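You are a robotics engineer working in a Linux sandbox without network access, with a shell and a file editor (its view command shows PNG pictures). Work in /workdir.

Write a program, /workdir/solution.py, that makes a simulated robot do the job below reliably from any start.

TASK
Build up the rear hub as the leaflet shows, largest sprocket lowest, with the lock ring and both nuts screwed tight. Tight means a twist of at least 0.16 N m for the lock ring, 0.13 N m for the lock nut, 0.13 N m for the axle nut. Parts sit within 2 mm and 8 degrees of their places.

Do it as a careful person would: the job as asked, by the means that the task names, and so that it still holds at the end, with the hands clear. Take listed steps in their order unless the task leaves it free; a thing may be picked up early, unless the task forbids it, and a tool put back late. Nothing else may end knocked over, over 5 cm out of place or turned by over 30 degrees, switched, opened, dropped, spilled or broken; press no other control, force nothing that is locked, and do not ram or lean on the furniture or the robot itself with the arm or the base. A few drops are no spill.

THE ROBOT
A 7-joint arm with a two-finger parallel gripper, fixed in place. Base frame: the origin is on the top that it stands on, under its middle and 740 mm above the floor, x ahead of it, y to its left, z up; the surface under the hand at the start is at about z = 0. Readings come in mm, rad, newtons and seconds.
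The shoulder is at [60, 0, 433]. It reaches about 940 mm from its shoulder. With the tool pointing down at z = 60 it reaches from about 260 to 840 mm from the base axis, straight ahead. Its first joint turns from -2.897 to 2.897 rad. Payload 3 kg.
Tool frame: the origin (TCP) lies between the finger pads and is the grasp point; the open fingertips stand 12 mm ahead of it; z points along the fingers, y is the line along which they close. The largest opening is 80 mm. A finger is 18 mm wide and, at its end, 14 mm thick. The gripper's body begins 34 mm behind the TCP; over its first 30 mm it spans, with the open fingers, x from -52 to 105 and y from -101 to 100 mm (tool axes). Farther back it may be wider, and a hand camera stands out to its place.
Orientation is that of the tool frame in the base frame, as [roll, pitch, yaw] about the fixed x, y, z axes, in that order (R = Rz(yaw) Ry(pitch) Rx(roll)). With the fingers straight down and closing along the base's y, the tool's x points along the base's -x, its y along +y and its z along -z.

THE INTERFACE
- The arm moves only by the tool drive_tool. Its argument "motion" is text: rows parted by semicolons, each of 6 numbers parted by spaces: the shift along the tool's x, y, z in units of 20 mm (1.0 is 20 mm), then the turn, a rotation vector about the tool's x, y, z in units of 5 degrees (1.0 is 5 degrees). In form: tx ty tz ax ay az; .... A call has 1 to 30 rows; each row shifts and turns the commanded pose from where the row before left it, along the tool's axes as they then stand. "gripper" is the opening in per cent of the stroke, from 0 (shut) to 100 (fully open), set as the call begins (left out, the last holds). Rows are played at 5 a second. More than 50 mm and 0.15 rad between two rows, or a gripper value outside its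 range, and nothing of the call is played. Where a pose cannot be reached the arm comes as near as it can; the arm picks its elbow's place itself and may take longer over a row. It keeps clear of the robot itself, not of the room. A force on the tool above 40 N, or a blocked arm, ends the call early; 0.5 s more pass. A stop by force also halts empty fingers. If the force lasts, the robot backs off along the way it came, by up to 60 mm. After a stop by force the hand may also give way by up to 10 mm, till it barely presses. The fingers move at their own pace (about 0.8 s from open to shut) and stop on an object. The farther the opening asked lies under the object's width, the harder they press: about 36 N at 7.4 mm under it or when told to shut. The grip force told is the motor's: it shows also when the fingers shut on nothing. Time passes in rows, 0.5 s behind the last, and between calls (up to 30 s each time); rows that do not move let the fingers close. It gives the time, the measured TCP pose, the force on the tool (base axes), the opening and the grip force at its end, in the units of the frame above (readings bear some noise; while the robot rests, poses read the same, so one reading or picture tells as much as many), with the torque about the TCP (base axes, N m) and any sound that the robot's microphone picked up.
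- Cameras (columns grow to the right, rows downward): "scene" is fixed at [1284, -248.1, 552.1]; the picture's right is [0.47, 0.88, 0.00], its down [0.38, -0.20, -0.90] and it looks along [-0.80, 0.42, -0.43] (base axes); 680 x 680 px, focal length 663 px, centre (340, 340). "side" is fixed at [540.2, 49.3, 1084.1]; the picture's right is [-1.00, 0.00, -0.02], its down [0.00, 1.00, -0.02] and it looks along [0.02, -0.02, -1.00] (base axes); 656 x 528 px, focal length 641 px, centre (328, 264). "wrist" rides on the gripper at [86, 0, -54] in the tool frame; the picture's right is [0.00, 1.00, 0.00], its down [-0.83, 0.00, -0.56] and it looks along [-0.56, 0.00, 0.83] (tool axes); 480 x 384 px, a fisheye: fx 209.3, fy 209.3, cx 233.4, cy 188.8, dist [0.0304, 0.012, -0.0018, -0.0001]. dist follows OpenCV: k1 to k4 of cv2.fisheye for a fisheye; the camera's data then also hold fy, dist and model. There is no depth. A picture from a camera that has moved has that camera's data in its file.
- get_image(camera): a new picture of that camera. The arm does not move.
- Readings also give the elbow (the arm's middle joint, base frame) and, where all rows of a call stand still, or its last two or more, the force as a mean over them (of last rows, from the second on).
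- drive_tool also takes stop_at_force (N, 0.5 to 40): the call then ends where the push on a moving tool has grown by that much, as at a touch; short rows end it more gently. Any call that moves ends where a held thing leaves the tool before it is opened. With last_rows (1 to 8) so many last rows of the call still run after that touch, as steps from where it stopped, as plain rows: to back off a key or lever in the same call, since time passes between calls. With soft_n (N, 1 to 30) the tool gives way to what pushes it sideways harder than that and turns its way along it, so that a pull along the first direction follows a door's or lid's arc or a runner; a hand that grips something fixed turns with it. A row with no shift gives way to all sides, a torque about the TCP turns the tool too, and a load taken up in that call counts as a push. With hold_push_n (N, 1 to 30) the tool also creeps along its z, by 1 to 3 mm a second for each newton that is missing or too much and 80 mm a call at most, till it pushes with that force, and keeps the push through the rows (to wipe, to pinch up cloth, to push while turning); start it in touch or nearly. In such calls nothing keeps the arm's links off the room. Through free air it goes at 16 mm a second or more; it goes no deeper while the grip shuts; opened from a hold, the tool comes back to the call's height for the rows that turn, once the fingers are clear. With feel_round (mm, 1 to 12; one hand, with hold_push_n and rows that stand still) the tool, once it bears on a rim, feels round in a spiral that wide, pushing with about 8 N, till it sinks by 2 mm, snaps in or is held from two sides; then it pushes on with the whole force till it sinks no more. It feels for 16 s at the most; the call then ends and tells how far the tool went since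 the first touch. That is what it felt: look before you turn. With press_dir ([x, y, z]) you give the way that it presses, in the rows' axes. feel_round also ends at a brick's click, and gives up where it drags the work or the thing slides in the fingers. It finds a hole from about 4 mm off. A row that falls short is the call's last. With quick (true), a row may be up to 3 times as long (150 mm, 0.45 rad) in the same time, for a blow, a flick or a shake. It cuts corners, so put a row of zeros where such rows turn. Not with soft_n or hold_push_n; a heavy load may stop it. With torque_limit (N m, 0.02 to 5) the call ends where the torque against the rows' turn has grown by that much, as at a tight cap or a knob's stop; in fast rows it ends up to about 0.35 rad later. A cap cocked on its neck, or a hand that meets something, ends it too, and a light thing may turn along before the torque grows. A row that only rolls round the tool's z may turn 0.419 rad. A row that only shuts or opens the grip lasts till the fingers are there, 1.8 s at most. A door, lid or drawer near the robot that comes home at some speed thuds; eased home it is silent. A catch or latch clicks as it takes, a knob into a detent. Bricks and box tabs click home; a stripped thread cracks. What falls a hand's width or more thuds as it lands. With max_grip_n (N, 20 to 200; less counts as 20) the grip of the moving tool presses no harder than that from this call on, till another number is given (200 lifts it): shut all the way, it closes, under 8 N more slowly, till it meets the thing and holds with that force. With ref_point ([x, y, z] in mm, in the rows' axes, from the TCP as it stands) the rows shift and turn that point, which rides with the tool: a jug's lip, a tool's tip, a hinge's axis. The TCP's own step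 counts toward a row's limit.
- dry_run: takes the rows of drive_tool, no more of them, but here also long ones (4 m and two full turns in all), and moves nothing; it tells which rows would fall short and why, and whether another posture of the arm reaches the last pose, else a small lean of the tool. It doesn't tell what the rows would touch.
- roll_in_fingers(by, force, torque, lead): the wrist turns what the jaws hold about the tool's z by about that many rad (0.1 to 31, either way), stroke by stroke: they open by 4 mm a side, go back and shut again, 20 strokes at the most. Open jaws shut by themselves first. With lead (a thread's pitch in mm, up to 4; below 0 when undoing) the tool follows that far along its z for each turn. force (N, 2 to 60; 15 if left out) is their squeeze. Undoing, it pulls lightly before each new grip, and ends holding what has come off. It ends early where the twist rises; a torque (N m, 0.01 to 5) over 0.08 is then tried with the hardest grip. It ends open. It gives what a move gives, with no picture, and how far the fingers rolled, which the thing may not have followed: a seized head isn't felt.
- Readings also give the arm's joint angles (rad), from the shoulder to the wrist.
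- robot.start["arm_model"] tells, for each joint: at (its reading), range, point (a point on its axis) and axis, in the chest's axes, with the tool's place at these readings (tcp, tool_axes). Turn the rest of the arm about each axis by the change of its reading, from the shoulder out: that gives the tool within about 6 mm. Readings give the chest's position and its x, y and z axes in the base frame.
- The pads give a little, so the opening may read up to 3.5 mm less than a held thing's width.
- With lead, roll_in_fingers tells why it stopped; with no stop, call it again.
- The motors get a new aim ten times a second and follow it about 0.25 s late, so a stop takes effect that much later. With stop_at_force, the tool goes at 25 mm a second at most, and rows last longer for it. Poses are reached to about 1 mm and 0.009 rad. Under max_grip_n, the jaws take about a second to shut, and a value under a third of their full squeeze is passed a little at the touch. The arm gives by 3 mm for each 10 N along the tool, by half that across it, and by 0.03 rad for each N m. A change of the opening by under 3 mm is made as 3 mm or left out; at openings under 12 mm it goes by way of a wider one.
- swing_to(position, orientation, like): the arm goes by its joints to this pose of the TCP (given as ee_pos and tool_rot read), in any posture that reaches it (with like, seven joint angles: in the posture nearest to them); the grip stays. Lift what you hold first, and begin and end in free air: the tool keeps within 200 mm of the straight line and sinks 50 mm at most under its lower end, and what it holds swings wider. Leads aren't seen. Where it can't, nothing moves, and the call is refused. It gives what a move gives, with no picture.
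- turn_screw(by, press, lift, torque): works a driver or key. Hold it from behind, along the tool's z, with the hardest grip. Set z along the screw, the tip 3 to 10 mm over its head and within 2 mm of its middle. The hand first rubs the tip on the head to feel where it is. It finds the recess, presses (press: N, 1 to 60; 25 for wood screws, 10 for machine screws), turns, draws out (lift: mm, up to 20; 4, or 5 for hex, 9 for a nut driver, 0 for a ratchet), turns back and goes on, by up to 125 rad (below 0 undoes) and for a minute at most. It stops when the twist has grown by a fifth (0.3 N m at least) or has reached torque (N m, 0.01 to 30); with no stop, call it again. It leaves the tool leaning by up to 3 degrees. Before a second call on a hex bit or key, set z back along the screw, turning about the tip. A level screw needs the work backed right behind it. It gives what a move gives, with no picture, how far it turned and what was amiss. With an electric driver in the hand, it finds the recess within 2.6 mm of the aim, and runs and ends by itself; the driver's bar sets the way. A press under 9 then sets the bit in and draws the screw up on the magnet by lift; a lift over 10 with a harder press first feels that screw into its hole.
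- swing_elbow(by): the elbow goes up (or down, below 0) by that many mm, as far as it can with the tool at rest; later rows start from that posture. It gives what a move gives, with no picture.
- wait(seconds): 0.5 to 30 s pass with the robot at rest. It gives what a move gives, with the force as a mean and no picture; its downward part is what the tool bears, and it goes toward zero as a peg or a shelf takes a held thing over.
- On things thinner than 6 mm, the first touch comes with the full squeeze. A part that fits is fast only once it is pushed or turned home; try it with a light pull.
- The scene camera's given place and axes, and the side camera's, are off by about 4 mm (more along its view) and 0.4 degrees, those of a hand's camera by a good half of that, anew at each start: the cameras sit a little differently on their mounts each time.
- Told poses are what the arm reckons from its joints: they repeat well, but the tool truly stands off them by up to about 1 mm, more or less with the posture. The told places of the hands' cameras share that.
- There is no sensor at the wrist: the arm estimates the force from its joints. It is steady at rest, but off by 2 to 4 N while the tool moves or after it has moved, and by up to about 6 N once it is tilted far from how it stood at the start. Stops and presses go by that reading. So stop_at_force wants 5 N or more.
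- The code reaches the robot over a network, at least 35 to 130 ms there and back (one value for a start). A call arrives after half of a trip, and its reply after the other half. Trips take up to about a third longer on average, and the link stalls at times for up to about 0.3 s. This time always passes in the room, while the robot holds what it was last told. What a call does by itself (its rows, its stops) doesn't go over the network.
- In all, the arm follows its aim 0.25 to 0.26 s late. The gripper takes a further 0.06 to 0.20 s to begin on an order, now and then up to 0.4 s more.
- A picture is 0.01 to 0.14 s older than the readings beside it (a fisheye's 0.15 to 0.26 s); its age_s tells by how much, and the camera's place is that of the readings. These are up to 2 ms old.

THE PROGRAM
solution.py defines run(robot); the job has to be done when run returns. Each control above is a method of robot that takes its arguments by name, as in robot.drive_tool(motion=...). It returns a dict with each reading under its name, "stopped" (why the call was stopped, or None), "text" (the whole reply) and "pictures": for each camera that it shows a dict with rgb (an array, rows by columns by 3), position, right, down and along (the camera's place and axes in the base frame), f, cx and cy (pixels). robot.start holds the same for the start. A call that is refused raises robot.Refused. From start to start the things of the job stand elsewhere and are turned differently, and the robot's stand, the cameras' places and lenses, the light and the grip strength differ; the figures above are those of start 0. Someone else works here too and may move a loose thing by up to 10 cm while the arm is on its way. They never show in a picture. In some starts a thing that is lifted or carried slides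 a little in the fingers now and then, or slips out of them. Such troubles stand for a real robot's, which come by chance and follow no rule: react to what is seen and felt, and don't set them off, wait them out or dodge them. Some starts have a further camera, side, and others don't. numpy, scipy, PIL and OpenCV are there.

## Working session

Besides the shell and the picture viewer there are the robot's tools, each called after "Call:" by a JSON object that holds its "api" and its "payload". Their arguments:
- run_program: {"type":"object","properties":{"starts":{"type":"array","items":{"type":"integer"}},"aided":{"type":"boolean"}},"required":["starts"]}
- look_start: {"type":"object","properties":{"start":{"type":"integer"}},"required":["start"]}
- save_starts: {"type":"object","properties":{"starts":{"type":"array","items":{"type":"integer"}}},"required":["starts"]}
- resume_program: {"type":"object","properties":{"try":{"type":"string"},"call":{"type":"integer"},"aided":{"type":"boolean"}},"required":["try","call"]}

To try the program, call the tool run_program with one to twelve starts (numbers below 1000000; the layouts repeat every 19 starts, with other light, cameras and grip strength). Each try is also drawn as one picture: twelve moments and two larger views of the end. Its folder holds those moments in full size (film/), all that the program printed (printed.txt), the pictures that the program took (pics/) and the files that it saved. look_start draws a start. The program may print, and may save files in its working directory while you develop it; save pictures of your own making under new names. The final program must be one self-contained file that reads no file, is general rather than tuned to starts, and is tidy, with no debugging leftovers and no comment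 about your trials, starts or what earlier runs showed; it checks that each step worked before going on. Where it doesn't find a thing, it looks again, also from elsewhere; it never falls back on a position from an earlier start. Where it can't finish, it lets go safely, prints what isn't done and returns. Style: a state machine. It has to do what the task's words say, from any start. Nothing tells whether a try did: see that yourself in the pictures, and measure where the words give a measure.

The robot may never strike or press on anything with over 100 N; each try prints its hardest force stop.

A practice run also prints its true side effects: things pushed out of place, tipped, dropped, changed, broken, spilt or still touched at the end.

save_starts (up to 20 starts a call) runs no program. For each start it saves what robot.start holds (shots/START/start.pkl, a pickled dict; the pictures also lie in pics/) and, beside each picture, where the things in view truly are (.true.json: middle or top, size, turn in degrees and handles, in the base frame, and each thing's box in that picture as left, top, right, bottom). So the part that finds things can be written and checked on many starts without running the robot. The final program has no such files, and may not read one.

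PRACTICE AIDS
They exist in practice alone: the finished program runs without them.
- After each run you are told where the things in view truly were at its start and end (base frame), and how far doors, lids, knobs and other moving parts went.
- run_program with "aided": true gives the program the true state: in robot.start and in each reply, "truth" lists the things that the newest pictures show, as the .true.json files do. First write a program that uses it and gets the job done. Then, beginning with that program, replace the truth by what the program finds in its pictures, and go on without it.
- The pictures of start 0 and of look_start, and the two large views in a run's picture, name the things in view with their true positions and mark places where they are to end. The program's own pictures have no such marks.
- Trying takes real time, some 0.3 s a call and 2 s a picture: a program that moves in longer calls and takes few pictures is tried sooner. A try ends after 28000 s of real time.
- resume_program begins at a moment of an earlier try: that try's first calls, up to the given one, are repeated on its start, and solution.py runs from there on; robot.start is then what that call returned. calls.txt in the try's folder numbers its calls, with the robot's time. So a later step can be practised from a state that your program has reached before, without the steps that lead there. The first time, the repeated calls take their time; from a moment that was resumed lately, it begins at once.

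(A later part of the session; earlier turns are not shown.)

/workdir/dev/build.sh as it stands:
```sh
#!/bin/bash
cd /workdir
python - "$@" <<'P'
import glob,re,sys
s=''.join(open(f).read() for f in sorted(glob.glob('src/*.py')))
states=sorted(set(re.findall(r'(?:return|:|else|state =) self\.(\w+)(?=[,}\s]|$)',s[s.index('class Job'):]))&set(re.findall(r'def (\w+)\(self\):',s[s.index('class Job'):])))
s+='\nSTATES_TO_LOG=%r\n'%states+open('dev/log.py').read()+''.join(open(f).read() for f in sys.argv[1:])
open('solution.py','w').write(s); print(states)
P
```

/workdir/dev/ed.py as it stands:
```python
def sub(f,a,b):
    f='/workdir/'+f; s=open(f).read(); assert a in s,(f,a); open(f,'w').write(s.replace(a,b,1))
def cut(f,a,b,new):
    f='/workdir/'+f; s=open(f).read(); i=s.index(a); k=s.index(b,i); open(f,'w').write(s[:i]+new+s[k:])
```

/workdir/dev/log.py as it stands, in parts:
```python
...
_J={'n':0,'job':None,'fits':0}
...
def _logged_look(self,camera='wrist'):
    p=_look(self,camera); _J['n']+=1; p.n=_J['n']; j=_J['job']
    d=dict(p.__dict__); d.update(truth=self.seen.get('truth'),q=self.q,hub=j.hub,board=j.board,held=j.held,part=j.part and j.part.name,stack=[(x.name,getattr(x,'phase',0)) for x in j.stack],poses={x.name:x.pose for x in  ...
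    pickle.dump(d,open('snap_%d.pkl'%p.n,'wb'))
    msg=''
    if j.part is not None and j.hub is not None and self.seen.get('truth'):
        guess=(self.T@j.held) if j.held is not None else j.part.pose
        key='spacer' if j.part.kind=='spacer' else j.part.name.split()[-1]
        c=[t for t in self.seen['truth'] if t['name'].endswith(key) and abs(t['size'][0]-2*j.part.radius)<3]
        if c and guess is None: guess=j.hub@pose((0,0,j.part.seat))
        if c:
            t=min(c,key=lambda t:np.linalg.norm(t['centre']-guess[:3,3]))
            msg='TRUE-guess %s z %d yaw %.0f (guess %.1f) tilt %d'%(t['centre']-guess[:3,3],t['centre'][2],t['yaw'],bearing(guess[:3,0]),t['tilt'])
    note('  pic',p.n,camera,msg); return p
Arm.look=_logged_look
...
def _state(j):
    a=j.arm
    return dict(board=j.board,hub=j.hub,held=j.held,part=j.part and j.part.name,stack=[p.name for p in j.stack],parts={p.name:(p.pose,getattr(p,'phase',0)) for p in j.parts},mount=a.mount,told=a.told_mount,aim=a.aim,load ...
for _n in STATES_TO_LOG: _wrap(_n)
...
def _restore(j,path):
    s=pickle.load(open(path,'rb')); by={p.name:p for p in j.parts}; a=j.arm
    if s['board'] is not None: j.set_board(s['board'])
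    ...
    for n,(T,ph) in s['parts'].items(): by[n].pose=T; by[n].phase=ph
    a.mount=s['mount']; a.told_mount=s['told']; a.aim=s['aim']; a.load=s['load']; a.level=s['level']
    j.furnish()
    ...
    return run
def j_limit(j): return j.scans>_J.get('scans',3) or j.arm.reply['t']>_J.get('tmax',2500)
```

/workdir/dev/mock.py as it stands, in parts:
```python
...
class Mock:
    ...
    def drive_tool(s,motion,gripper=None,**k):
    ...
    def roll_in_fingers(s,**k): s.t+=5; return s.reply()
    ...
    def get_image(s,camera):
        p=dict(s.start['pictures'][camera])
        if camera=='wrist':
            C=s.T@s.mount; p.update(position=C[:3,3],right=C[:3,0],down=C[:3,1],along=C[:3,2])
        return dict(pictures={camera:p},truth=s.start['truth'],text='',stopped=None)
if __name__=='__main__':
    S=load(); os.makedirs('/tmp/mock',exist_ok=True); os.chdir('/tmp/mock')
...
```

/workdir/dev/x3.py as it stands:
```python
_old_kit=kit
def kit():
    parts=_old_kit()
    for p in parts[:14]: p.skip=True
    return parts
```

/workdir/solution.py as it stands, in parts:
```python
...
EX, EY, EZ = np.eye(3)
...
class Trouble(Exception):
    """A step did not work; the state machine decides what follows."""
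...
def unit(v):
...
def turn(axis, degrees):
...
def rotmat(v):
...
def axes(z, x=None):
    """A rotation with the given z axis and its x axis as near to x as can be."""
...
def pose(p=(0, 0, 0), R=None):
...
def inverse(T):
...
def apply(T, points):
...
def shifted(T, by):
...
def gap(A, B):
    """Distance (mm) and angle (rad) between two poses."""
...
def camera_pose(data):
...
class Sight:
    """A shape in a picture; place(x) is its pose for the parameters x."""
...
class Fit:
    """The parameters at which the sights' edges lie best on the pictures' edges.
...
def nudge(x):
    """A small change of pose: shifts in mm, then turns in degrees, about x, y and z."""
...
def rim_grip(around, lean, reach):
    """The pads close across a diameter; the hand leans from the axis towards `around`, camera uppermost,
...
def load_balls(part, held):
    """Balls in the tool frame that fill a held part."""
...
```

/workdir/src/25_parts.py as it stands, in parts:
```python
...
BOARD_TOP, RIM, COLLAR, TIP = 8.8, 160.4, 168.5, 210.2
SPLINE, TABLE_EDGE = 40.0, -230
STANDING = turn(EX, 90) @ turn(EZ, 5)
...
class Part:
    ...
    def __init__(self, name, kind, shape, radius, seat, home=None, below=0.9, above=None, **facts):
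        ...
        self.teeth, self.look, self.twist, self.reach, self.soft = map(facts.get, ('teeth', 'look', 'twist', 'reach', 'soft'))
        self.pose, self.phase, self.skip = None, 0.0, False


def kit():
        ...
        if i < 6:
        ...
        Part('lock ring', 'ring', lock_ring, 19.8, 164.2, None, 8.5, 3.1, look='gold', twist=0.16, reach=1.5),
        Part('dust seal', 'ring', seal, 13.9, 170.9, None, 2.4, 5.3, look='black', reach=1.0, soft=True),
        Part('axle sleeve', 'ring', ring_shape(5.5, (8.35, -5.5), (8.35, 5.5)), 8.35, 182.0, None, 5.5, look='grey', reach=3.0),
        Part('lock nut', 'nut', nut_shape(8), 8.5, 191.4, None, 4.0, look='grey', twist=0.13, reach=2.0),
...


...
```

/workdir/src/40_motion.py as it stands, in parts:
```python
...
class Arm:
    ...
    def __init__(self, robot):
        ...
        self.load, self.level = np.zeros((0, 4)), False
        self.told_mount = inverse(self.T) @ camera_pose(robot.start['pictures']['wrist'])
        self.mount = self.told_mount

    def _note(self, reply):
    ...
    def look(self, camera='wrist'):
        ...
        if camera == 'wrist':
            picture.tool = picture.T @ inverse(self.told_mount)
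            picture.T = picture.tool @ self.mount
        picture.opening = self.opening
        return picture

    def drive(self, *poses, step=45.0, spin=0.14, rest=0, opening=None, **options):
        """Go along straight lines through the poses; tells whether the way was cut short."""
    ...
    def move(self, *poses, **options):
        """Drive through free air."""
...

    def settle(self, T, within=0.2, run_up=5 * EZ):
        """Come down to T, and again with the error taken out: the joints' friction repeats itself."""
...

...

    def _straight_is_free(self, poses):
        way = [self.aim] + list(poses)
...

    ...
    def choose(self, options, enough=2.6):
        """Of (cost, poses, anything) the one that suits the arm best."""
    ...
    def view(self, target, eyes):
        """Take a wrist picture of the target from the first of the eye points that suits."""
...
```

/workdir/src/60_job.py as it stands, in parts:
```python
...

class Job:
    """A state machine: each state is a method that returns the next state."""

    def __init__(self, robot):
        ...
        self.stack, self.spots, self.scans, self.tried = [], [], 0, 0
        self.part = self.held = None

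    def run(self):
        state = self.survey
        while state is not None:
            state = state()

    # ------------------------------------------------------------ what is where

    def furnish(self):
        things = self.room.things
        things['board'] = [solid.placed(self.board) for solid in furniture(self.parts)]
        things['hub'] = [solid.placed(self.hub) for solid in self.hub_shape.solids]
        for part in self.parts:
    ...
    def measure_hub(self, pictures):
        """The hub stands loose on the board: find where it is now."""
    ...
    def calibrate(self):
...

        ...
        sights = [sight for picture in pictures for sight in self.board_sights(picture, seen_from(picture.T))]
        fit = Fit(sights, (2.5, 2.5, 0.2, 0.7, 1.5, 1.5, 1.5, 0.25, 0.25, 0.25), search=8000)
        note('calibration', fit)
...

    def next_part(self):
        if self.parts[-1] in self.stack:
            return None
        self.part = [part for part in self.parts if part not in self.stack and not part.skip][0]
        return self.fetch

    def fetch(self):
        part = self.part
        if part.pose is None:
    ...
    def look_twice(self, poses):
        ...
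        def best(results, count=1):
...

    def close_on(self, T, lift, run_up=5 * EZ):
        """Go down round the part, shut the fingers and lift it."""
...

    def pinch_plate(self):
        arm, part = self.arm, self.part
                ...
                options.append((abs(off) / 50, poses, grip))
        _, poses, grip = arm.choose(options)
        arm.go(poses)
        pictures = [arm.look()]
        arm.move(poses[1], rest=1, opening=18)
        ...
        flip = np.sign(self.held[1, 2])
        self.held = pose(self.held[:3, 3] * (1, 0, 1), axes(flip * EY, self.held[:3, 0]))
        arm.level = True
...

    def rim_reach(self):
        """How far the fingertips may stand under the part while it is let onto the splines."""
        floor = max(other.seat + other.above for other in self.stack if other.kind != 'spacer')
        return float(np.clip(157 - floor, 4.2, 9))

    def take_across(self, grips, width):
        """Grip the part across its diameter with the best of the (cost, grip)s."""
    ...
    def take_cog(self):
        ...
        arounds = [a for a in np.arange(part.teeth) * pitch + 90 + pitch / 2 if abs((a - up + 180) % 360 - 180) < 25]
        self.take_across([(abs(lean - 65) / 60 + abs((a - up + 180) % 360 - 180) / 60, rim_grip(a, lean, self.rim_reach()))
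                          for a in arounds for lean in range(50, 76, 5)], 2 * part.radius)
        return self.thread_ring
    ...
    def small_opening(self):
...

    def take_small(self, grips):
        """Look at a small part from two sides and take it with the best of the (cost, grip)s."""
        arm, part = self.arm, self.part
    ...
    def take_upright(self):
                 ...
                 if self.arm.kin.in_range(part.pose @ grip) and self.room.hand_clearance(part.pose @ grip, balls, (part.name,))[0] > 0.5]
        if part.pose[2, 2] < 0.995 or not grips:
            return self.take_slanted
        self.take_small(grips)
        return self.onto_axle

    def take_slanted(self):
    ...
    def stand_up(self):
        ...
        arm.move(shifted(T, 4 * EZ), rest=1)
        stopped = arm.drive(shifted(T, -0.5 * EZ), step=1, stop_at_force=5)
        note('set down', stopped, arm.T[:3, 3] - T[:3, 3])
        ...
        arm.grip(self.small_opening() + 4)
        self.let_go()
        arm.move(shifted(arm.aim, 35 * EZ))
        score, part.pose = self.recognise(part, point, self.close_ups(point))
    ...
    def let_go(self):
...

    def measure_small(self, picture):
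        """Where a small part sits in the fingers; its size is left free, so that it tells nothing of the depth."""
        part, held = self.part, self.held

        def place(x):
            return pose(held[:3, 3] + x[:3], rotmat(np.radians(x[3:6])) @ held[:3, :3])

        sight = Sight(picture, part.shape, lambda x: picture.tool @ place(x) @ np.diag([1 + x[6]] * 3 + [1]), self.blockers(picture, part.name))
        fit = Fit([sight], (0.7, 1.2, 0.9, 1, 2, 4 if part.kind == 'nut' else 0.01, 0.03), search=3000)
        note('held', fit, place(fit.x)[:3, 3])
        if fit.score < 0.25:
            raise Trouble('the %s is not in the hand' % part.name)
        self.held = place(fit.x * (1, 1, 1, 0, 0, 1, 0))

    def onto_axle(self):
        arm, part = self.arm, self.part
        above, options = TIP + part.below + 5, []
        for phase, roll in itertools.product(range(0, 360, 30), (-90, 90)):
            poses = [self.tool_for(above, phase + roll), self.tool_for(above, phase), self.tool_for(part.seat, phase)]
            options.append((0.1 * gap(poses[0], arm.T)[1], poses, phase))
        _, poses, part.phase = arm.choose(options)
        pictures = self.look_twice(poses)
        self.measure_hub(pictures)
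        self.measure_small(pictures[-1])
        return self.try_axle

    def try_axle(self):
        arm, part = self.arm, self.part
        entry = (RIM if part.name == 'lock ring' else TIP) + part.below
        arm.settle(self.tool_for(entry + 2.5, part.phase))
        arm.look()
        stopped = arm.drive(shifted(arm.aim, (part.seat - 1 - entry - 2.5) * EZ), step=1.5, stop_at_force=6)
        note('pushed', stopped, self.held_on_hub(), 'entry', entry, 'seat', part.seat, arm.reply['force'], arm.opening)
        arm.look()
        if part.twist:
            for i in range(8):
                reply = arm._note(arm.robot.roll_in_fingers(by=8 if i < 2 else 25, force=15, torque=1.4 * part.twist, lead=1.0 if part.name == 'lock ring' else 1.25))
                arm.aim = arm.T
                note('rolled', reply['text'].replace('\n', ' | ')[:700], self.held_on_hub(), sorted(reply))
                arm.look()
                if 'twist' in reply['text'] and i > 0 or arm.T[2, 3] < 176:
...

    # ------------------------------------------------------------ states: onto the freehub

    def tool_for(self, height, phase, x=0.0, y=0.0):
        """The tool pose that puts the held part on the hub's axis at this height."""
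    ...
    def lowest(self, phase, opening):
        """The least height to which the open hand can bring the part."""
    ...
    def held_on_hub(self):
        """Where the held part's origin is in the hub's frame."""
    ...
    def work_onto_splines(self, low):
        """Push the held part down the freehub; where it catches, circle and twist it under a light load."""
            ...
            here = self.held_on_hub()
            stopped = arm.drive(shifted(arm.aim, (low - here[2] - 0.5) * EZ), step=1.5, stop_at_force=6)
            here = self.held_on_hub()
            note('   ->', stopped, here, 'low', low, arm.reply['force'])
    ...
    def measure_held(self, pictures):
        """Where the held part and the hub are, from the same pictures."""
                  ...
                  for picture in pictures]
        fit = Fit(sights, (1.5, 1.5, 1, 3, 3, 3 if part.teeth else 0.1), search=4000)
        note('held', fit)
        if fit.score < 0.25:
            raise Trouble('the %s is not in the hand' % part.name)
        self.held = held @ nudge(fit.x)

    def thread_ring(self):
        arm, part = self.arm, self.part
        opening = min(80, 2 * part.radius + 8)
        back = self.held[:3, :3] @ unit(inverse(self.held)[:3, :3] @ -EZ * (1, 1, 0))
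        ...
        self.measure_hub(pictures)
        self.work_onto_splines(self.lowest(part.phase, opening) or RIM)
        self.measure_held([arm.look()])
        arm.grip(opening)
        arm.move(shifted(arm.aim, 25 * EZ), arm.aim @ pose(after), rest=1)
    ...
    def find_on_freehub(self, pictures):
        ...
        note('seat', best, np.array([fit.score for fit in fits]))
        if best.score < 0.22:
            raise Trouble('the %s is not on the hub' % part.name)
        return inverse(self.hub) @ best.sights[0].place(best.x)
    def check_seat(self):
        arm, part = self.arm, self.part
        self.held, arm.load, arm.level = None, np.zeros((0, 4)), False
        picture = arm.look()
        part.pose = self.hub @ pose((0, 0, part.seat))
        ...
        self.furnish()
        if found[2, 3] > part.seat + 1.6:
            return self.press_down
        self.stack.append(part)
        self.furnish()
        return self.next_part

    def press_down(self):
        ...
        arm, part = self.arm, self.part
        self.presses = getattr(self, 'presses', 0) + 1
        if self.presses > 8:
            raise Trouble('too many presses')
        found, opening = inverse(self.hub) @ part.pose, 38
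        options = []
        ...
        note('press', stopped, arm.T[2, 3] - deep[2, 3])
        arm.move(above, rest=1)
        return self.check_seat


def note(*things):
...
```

```bash
cd /workdir; cp -r src dev/src_ctx3; cat > /tmp/e.py <<'E'
exec(open('/workdir/dev/ed.py').read())
# ---- arm
sub('src/40_motion.py','''        self.told_mount = inverse(self.T) @ camera_pose(robot.start['pictures']['wrist'])
        self.mount = self.told_mount
''','''        self.mount = inverse(self.T) @ camera_pose(robot.start['pictures']['wrist'])
''')
sub('src/40_motion.py','''            picture.tool = picture.T @ inverse(self.told_mount)
            picture.T = picture.tool @ self.mount
''','''            picture.tool, picture.T = self.T, self.T @ self.mount
''')
cut('src/40_motion.py','    def settle(','    def _straight_is_free','''    def settle(self, T, within=0.25, run_up=5 * EZ):
        """Ease down to T, and again with the error taken out: the joints' friction repeats itself."""
        aim = T
        for _ in range(4):
            if self.drive(*[shifted(aim, share * run_up) for share in (1, 0.55, 0.25, 0.08, 0)], rest=1):
                if 'force' not in self.reply['stopped']:
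                    raise Trouble('the arm was stopped: ' + self.reply['stopped'])
                return self.move(shifted(T, 1.5 * unit(run_up)), rest=1)
            note('settle', self.T[:3, 3] - T[:3, 3], np.degrees(gap(self.T, T)[1]))
            if np.linalg.norm(np.cross(self.T[:3, 3] - T[:3, 3], unit(run_up))) < within:
                break
            aim = T @ inverse(self.T) @ aim

    def push(self, by, force=6, step=1.5):
        """Go straight down by this much, or until something holds the tool up."""
        stopped = self.drive(shifted(self.aim, -by * EZ), step=step, stop_at_force=force)
        if stopped and 'left the tool' in self.reply['stopped']:
            raise Trouble('the part has left the fingers')
        return stopped

    def grip(self, opening, rest=2):
        self.drive(rest=rest, opening=opening)

    def feel(self, radius):
        """Let the tool feel round for a hole under what it holds, and push that in."""
        down = self.T[:3, :3].T @ -EZ
        self._note(self.robot.drive_tool(motion='0 0 0 0 0 0; 0 0 0 0 0 0', hold_push_n=6, feel_round=radius, press_dir=down.tolist()))
        self.aim = self.T

    def roll(self, by, force, torque):
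        """Turn what lies between the jaws down a thread; tells how far, and why that ended."""
        reply = self._note(self.robot.roll_in_fingers(by=by, force=force, torque=torque, lead=THREAD_PITCH))
        self.aim = self.T
        return abs(float(reply['fingers rolled'])), reply['stopped'] or ''

''')
sub('src/25_parts.py',"SPLINE, TABLE_EDGE = 40.0, -230","SPLINE, THREAD_PITCH, TABLE_EDGE = 40.0, 1.0, -230")
sub('src/25_parts.py',"look='black', reach=1.0","look='black', reach=0.5")
sub('src/25_parts.py',"8.35, 182.0, None, 5.5, look='grey', reach=3.0","8.35, 182.0, None, 5.5, look='grey', reach=2.5")
# ---- job
sub('src/60_job.py','''        self.part = self.held = None

    def run(self):
        state = self.survey
        while state is not None:
            state = state()
''','''        self.part = self.held = None
        self.setbacks, self.presses, self.trouble = 0, 0, None

    def run(self):
        state = self.survey
        while state is not None:
            try:
                state = state()
            except (Trouble, self.arm.robot.Refused) as trouble:
                note('TROUBLE', trouble)
                self.trouble, self.setbacks = trouble, self.setbacks + 1
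                state = self.recover if self.setbacks <= SETBACKS_PER_PART else self.finish
''')
sub('src/60_job.py','''

class Job:''','''SETBACKS_PER_PART = 6


class Job:''')
sub('src/60_job.py','(2.5, 2.5, 0.2, 0.7, 1.5, 1.5, 1.5, 0.25','(2.5, 2.5, 0.2, 0.7, 1.8, 1.8, 1.8, 0.25')
cut('src/60_job.py','    def next_part(self):','    def fetch(self):','''    def next_part(self):
        if self.parts[-1] in self.stack:
            return self.finish
        self.part = [part for part in self.parts if part not in self.stack and not part.skip][0]
        self.setbacks = self.presses = 0
        return self.fetch

''')
cut('src/60_job.py','    def close_on(','    def pinch_plate','''    def holding(self):
        """Whether the fingers stand as far apart as the part is wide."""
        part = self.part
        width = 2 * part.below if part.kind == 'plate' else 2 * part.radius
        return max(0.6, width - (9 if part.soft else 3.5)) < self.arm.opening < width + 3

    def close_on(self, T, lift, run_up=5 * EZ):
        """Go down round the part, shut the fingers and lift it."""
        arm, part = self.arm, self.part
        arm.settle(T, 0.35, run_up)
        arm.grip(2 * part.radius - 2.8 if part.soft else 0, 3)
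        note('gripped', arm.opening, arm.reply['finger_force'], (inverse(arm.T) @ part.pose)[:3, 3])
        if not self.holding():
            raise Trouble('the fingers have missed the %s' % part.name)
        held = inverse(arm.T) @ part.pose
        self.held = pose(held[:3, 3] * (1, 0, 1), held[:3, :3])
        part.pose = None
        self.furnish()
        arm.load = load_balls(part, self.held)
        arm.move(*[shifted(arm.aim, share * lift * EZ) for share in (0.1, 0.3, 1)], step=30)

''')
sub('src/60_job.py','''self.held = pose(self.held[:3, 3] * (1, 0, 1), axes(flip''','''self.held = pose(self.held[:3, 3], axes(flip''')
sub('src/60_job.py','''    def rim_reach(self):''','''    def rim_reach(self, most):''')
sub('src/60_job.py','''4.2, 9))''','''4.2, most))''')
sub('src/60_job.py','''        self.take_across([(abs(lean - 65) / 60 + abs((a - up + 180) % 360 - 180) / 60, rim_grip(a, lean, self.rim_reach()))''','''        reach = self.rim_reach(12)
        self.take_across([(abs(lean + 2 * reach - 78) / 60 + abs((a - up + 180) % 360 - 180) / 60, rim_grip(a, lean, reach))''')
sub('src/60_job.py','''lean, self.rim_reach()))
                          for side''','''lean, self.rim_reach(9)))
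                          for side''')
sub('src/60_job.py','''        if part.pose[2, 2] < 0.995 or not grips:
            return self.take_slanted
        self.take_small(grips)
        return self.onto_axle
''','''        plan = self.plan_small(grips) if part.pose[2, 2] > 0.995 else None
        if plan is None:
            return self.take_slanted
        self.take_small(*plan)
        return self.onto_axle
''')
sub('src/60_job.py','''    def take_small(self, grips):
        """Look at a small part from two sides and take it with the best of the (cost, grip)s."""''','''    def plan_small(self, grips):
        """The way to a small part for the best of the (cost, grip)s, and that grip; None if none will do."""''')
sub('src/60_job.py','''        _, poses, grip = arm.choose(options)
        arm.grip(self.small_opening())
''','''        try:
            return arm.choose(options)[1:]
        except Trouble:
            return None

    def take_small(self, poses, grip):
        """Look at a small part from two sides and take it."""
        arm, part = self.arm, self.part
        arm.grip(self.small_opening())
''')
sub('src/60_job.py','''        self.take_small(grips)
        return self.stand_up''','''        plan = self.plan_small(grips)
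        if plan is None:
            raise Trouble('the %s lies out of reach' % part.name)
        self.take_small(*plan)
        return self.stand_up''')
sub('src/60_job.py','''        stopped = arm.drive(shifted(T, -0.5 * EZ), step=1, stop_at_force=5)''','''        stopped = arm.push(4.5, 5, 1)''')
cut('src/60_job.py','    def measure_small(','    # ------------------------------------------------------------ states: onto the freehub','''    def measure_small(self, picture):
        """Where a small part sits in the fingers; its size is left free, so that it tells nothing of the depth."""
        part, held = self.part, self.held

        def place(x):
            return pose(held[:3, 3] + x[:3], rotmat(np.radians(x[3:6])) @ held[:3, :3])

        sight = Sight(picture, part.shape, lambda x: picture.tool @ place(x) @ np.diag([1 + x[6]] * 3 + [1]), self.blockers(picture, part.name))
        spin = 4 if part.kind == 'nut' else 0.01
        close, wide = (Fit([sight], (0.3 * size, 0.5, 0.7 * size, 1, 2 * size, spin, 0.03), search=3000) for size in (1, 4))
        note('held', close, place(close.x)[:3, 3])
        note('wide', wide, place(wide.x)[:3, 3])
        if wide.score > max(0.35, close.score + 0.08):
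            self.held = place(wide.x * (1, 0, 1, 0, 1, 1, 0))
        elif close.score > 0.3:
            self.held = place(close.x * (1, 0, 1, 0, 0, 1, 0))

    def onto_axle(self):
        """Bring a small part over the axle's tip, and look at both."""
        arm, part = self.arm, self.part
        above, options = TIP + part.below + 5, []
        for phase, roll in itertools.product(range(0, 360, 30), (-90, 90)):
            poses = [self.tool_for(above, phase + roll), self.tool_for(above, phase), self.tool_for(part.seat, phase)]
            options.append((0.1 * gap(poses[0], arm.T)[1], poses, phase))
        _, poses, part.phase = arm.choose(options)
        pictures = self.look_twice(poses)
        self.measure_hub(pictures)
        self.measure_small(pictures[-1])
        return self.slide_on

    def slide_on(self):
        """Push the part down the axle; where it lands on the tip, feel round for it."""
        arm, part = self.arm, self.part
        into_freehub = part.seat < COLLAR
        entry = (RIM if into_freehub else TIP) + part.below
        if into_freehub:
            arm.move(self.tool_for(TIP + part.below + 5, part.phase), self.tool_for(entry + 8, part.phase), step=20)
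        arm.settle(self.tool_for(entry + 2.5, part.phase))
        stopped = arm.push(entry + 3.5 - part.seat)
        note('pushed', stopped, self.held_on_hub(), 'entry', entry, 'seat', part.seat, arm.reply['force'], arm.opening)
        if self.held_on_hub()[2] > entry + (1.5 if into_freehub else -4):
            arm.feel(3 + min(self.setbacks, 2))
            note('felt', self.held_on_hub(), arm.reply['stopped'][:60])
            if self.held_on_hub()[2] > entry + (1.5 if into_freehub else -3):
                raise Trouble('the %s does not go on' % part.name)
        part.pose = arm.T @ self.held
        arm.grip(self.small_opening())
        self.let_go()
        return self.screw_down if part.twist else self.check_on_axle

    def over_axle(self, height):
        """The tool pointing down the axle with its fingertips at this height, rolled as it is now."""
        return pose(apply(self.hub, (0, 0, height + 12)), axes(-EZ, self.arm.aim[:3, 0]))

    def screw_down(self):
        """Run the ring or nut down its thread until the twist rises, and tighten it well past what is asked."""
        arm, part = self.arm, self.part
        height, reach = part.pose[2, 3] - self.hub[2, 3], min(part.below, part.above) - 1.5
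        firm = 0
        for _ in range(9):
            arm.settle(self.over_axle(max(height, part.seat) - reach), 0.5, 2 * EZ)
            rolled, why = arm.roll(0.6, 40, part.twist + 0.14) if firm else arm.roll(15, 15, part.twist + 0.06)
            note('rolled', rolled, why, 'height', height, 'tcp', apply(inverse(self.hub), arm.T[:3, 3]))
            height -= rolled * THREAD_PITCH / (2 * np.pi)
            firm = firm + 1 if 'twist' in why else 0
            if firm == 2 or 'nothing' in why:
                break
        part.tight = firm == 2
        return self.check_on_axle

    def find_on_axle(self, picture):
        """(score, height) of a small part on the axle: on its seat unless it shows clearly higher up."""
        part, found = self.part, []
        blockers = self.blockers(picture, part.name)
        for height, spin in itertools.product(np.arange(part.seat, TIP + part.below, 2.5), (0, 20, 40) if part.kind == 'nut' else (0,)):
            start = self.hub @ pose((0, 0, height), turn(EZ, spin))
            tilt = 0.5 if height == part.seat else 4
            fit = Fit([Sight(picture, part.shape, lambda x, T=start: T @ nudge(x), blockers)], (0.2, 0.2, 1, tilt, tilt, 8), search=400, rounds=2)
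            found.append((fit.score + 0.06 * (height == part.seat), height + fit.x[2]))
        note('on axle', max(found), np.array([f[0] for f in found]))
        return max(found)

    def check_on_axle(self):
        arm, part = self.arm, self.part
        arm.grip(max(arm.opening, 45))
        arm.move(self.over_axle(TIP + 8), step=25, rest=1)
        picture = arm.look()
        part.pose = self.hub @ pose((0, 0, part.seat))
        self.furnish()
        self.measure_hub([picture])
        score, height = self.find_on_axle(picture)
        if score < 0.25:
            raise Trouble('the %s is not on the axle' % part.name)
        part.pose = self.hub @ pose((0, 0, height))
        if height < part.seat + 1.5 and (part.tight or not part.twist):
            return self.count_in
        self.presses += 1
        if self.presses > 4:
            raise Trouble('the %s does not go home' % part.name)
        return self.screw_down if part.twist else self.press_down_axle

    def press_down_axle(self):
        """Push a part that has caught on the axle down, a fingertip on either side."""
        arm, part = self.arm, self.part
        arm.grip(13)
        arm.settle(self.over_axle(TIP + 3))
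        arm.push(TIP + 4 - part.seat - part.above, 10)
        return self.check_on_axle

    def count_in(self):
        self.stack.append(self.part)
        self.furnish()
        return self.next_part

''')
sub('src/25_parts.py',"self.pose, self.phase, self.skip = None, 0.0, False","self.pose, self.phase, self.tight, self.skip = None, 0.0, False, False")
sub('src/60_job.py','''            stopped = arm.drive(shifted(arm.aim, (low - here[2] - 0.5) * EZ), step=1.5, stop_at_force=6)
''','''            stopped = arm.push(here[2] + 0.5 - low)
''')
sub('src/60_job.py','''        self.work_onto_splines(self.lowest(part.phase, opening) or RIM)
        self.measure_held([arm.look()])
''','''        self.work_onto_splines(min(self.lowest(part.phase, opening) or RIM, RIM - 0.5))
''')
sub('src/60_job.py','''        fit = Fit(sights, (1.5, 1.5, 1, 3, 3, 3 if part.teeth else 0.1), search=4000)
        note('held', fit)
        if fit.score < 0.25:
''','''        fit = Fit(sights, (1.5, 1.5, 1, 3, 3, 3 if part.teeth else 0.1), search=4000)
        note('held', fit)
        if fit.score < (0.45 if part.teeth else 0.65):
            starts = [np.r_[0, 0, 0, held[1, :3] * tilt] for tilt in range(-40, 41, 10)]
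            wider = [Fit(sights, (2.5, 2.5, 2, 4, 4, 8 if part.teeth else 0.1), x, search=3000) for x in starts]
            fit = max([fit] + wider, key=lambda fit: fit.score)
            note('wider', fit)
        if fit.score < 0.3:
''')
sub('src/60_job.py','''        if best.score < 0.22:
            raise Trouble('the %s is not on the hub\'''','''        if best.score < (0.55 if part.kind == 'spacer' else 0.28):
            raise Trouble('the %s is not on the hub\'''')
sub('src/60_job.py','''        self.held, arm.load, arm.level = None, np.zeros((0, 4)), False
        picture = arm.look()''','''        self.let_go()
        picture = arm.look()''')
sub('src/60_job.py','''        if found[2, 3] > part.seat + 1.6:
            return self.press_down
        self.stack.append(part)
        self.furnish()
        return self.next_part
''','''        return self.press_down if found[2, 3] > part.seat + (1.6 if part.seat < 155 else 1.0) else self.count_in
''')
sub('src/60_job.py','''        self.presses = getattr(self, 'presses', 0) + 1
        if self.presses > 8:
            raise Trouble('too many presses')
        found, opening = inverse(self.hub) @ part.pose, 38''','''        self.presses += 1
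        if self.presses > 8:
            raise Trouble('the %s does not go home' % part.name)
        found, opening = inverse(self.hub) @ part.pose, 36.5''')
sub('src/60_job.py','''        arm.move(above, rest=1)
        return self.check_seat
''','''        arm.move(shifted(arm.aim, 1.5 * EZ))
        arm.grip(50)
        arm.move(above, rest=1)
        return self.check_seat

    # ------------------------------------------------------------ states: when a step has failed

    def recover(self):
        """Get the hand into the open, and go on from where the part really is."""
        arm, part = self.arm, self.part
        if part is None:
            return self.survey
        arm.grip(None)
        if self.held is not None and self.holding():
            if np.hypot(*self.held_on_hub()[:2]) < 15:
                arm.move(shifted(arm.aim, max(0, TIP + part.below + 10 - self.held_on_hub()[2]) * EZ), step=10)
            return {'plate': self.thread_plate, 'cog': self.thread_ring, 'spacer': self.thread_ring}.get(part.kind, self.onto_axle)
        self.let_go()
        part.pose = None
        self.furnish()
        if part.kind in ('ring', 'nut') and part.home is None:
            arm.grip(self.small_opening() + 4)
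            arm.move(shifted(arm.aim, 30 * EZ))
            return self.search
        return self.finish

    def finish(self):
        arm = self.arm
        for name in ('wrist', 'scene'):
            arm.look(name)
        try:
            arm.move(shifted(arm.aim, 90 * EZ))
            if len(self.stack) < len(self.parts):
                arm.view(apply(self.board, (-100, -60, 0)), apply(self.board, [(-100, -100, 380)]))
        except Trouble:
            pass
        arm.look('scene')
        missing = [part.name for part in self.parts if part not in self.stack and not part.skip]
        print('Not done (%s): %s' % (self.trouble, ', '.join(missing[:2])) if missing else 'The hub is built up.')
''')
sub('dev/log.py',"told=a.told_mount,","")
sub('dev/log.py',"a.told_mount=s['told']; ","")
sub('dev/log.py',"""    note('  pic',p.n,camera,msg); return p""","""    if camera=='wrist':
        C=camera_pose(self.seen['pictures'][camera]); b=C[:3,3]-apply(self.T,(85.62,0,-54.45)); b0=_J.setdefault('b0',b)
        msg+=' db %s'%(b-b0)
    note('  pic',p.n,camera,msg); return p""")
sub('dev/log.py',"_J.get('scans',3)","_J.get('scans',5)")
sub('dev/log.py',"_J.get('tmax',2500)","_J.get('tmax',3600)")
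E
python /tmp/e.py && dev/build.sh && python -c "
import solution" && grep -n "told" dev/*.py | grep -v "t29\|t30" | head
```

```text
['calibrate', 'check_on_axle', 'check_seat', 'count_in', 'fetch', 'finish', 'next_part', 'onto_axle', 'pinch_plate', 'press_down', 'press_down_axle', 'recover', 'scan', 'screw_down', 'search', 'slide_on', 'stand_up', 'survey', 'take_cog', 'take_slanted', 'take_spacer', 'take_upright', 'thread_plate', 'thread_ring']
```

```bash
cd /workdir; dev/build.sh dev/x3.py >/dev/null
```

```text
(no output)
```

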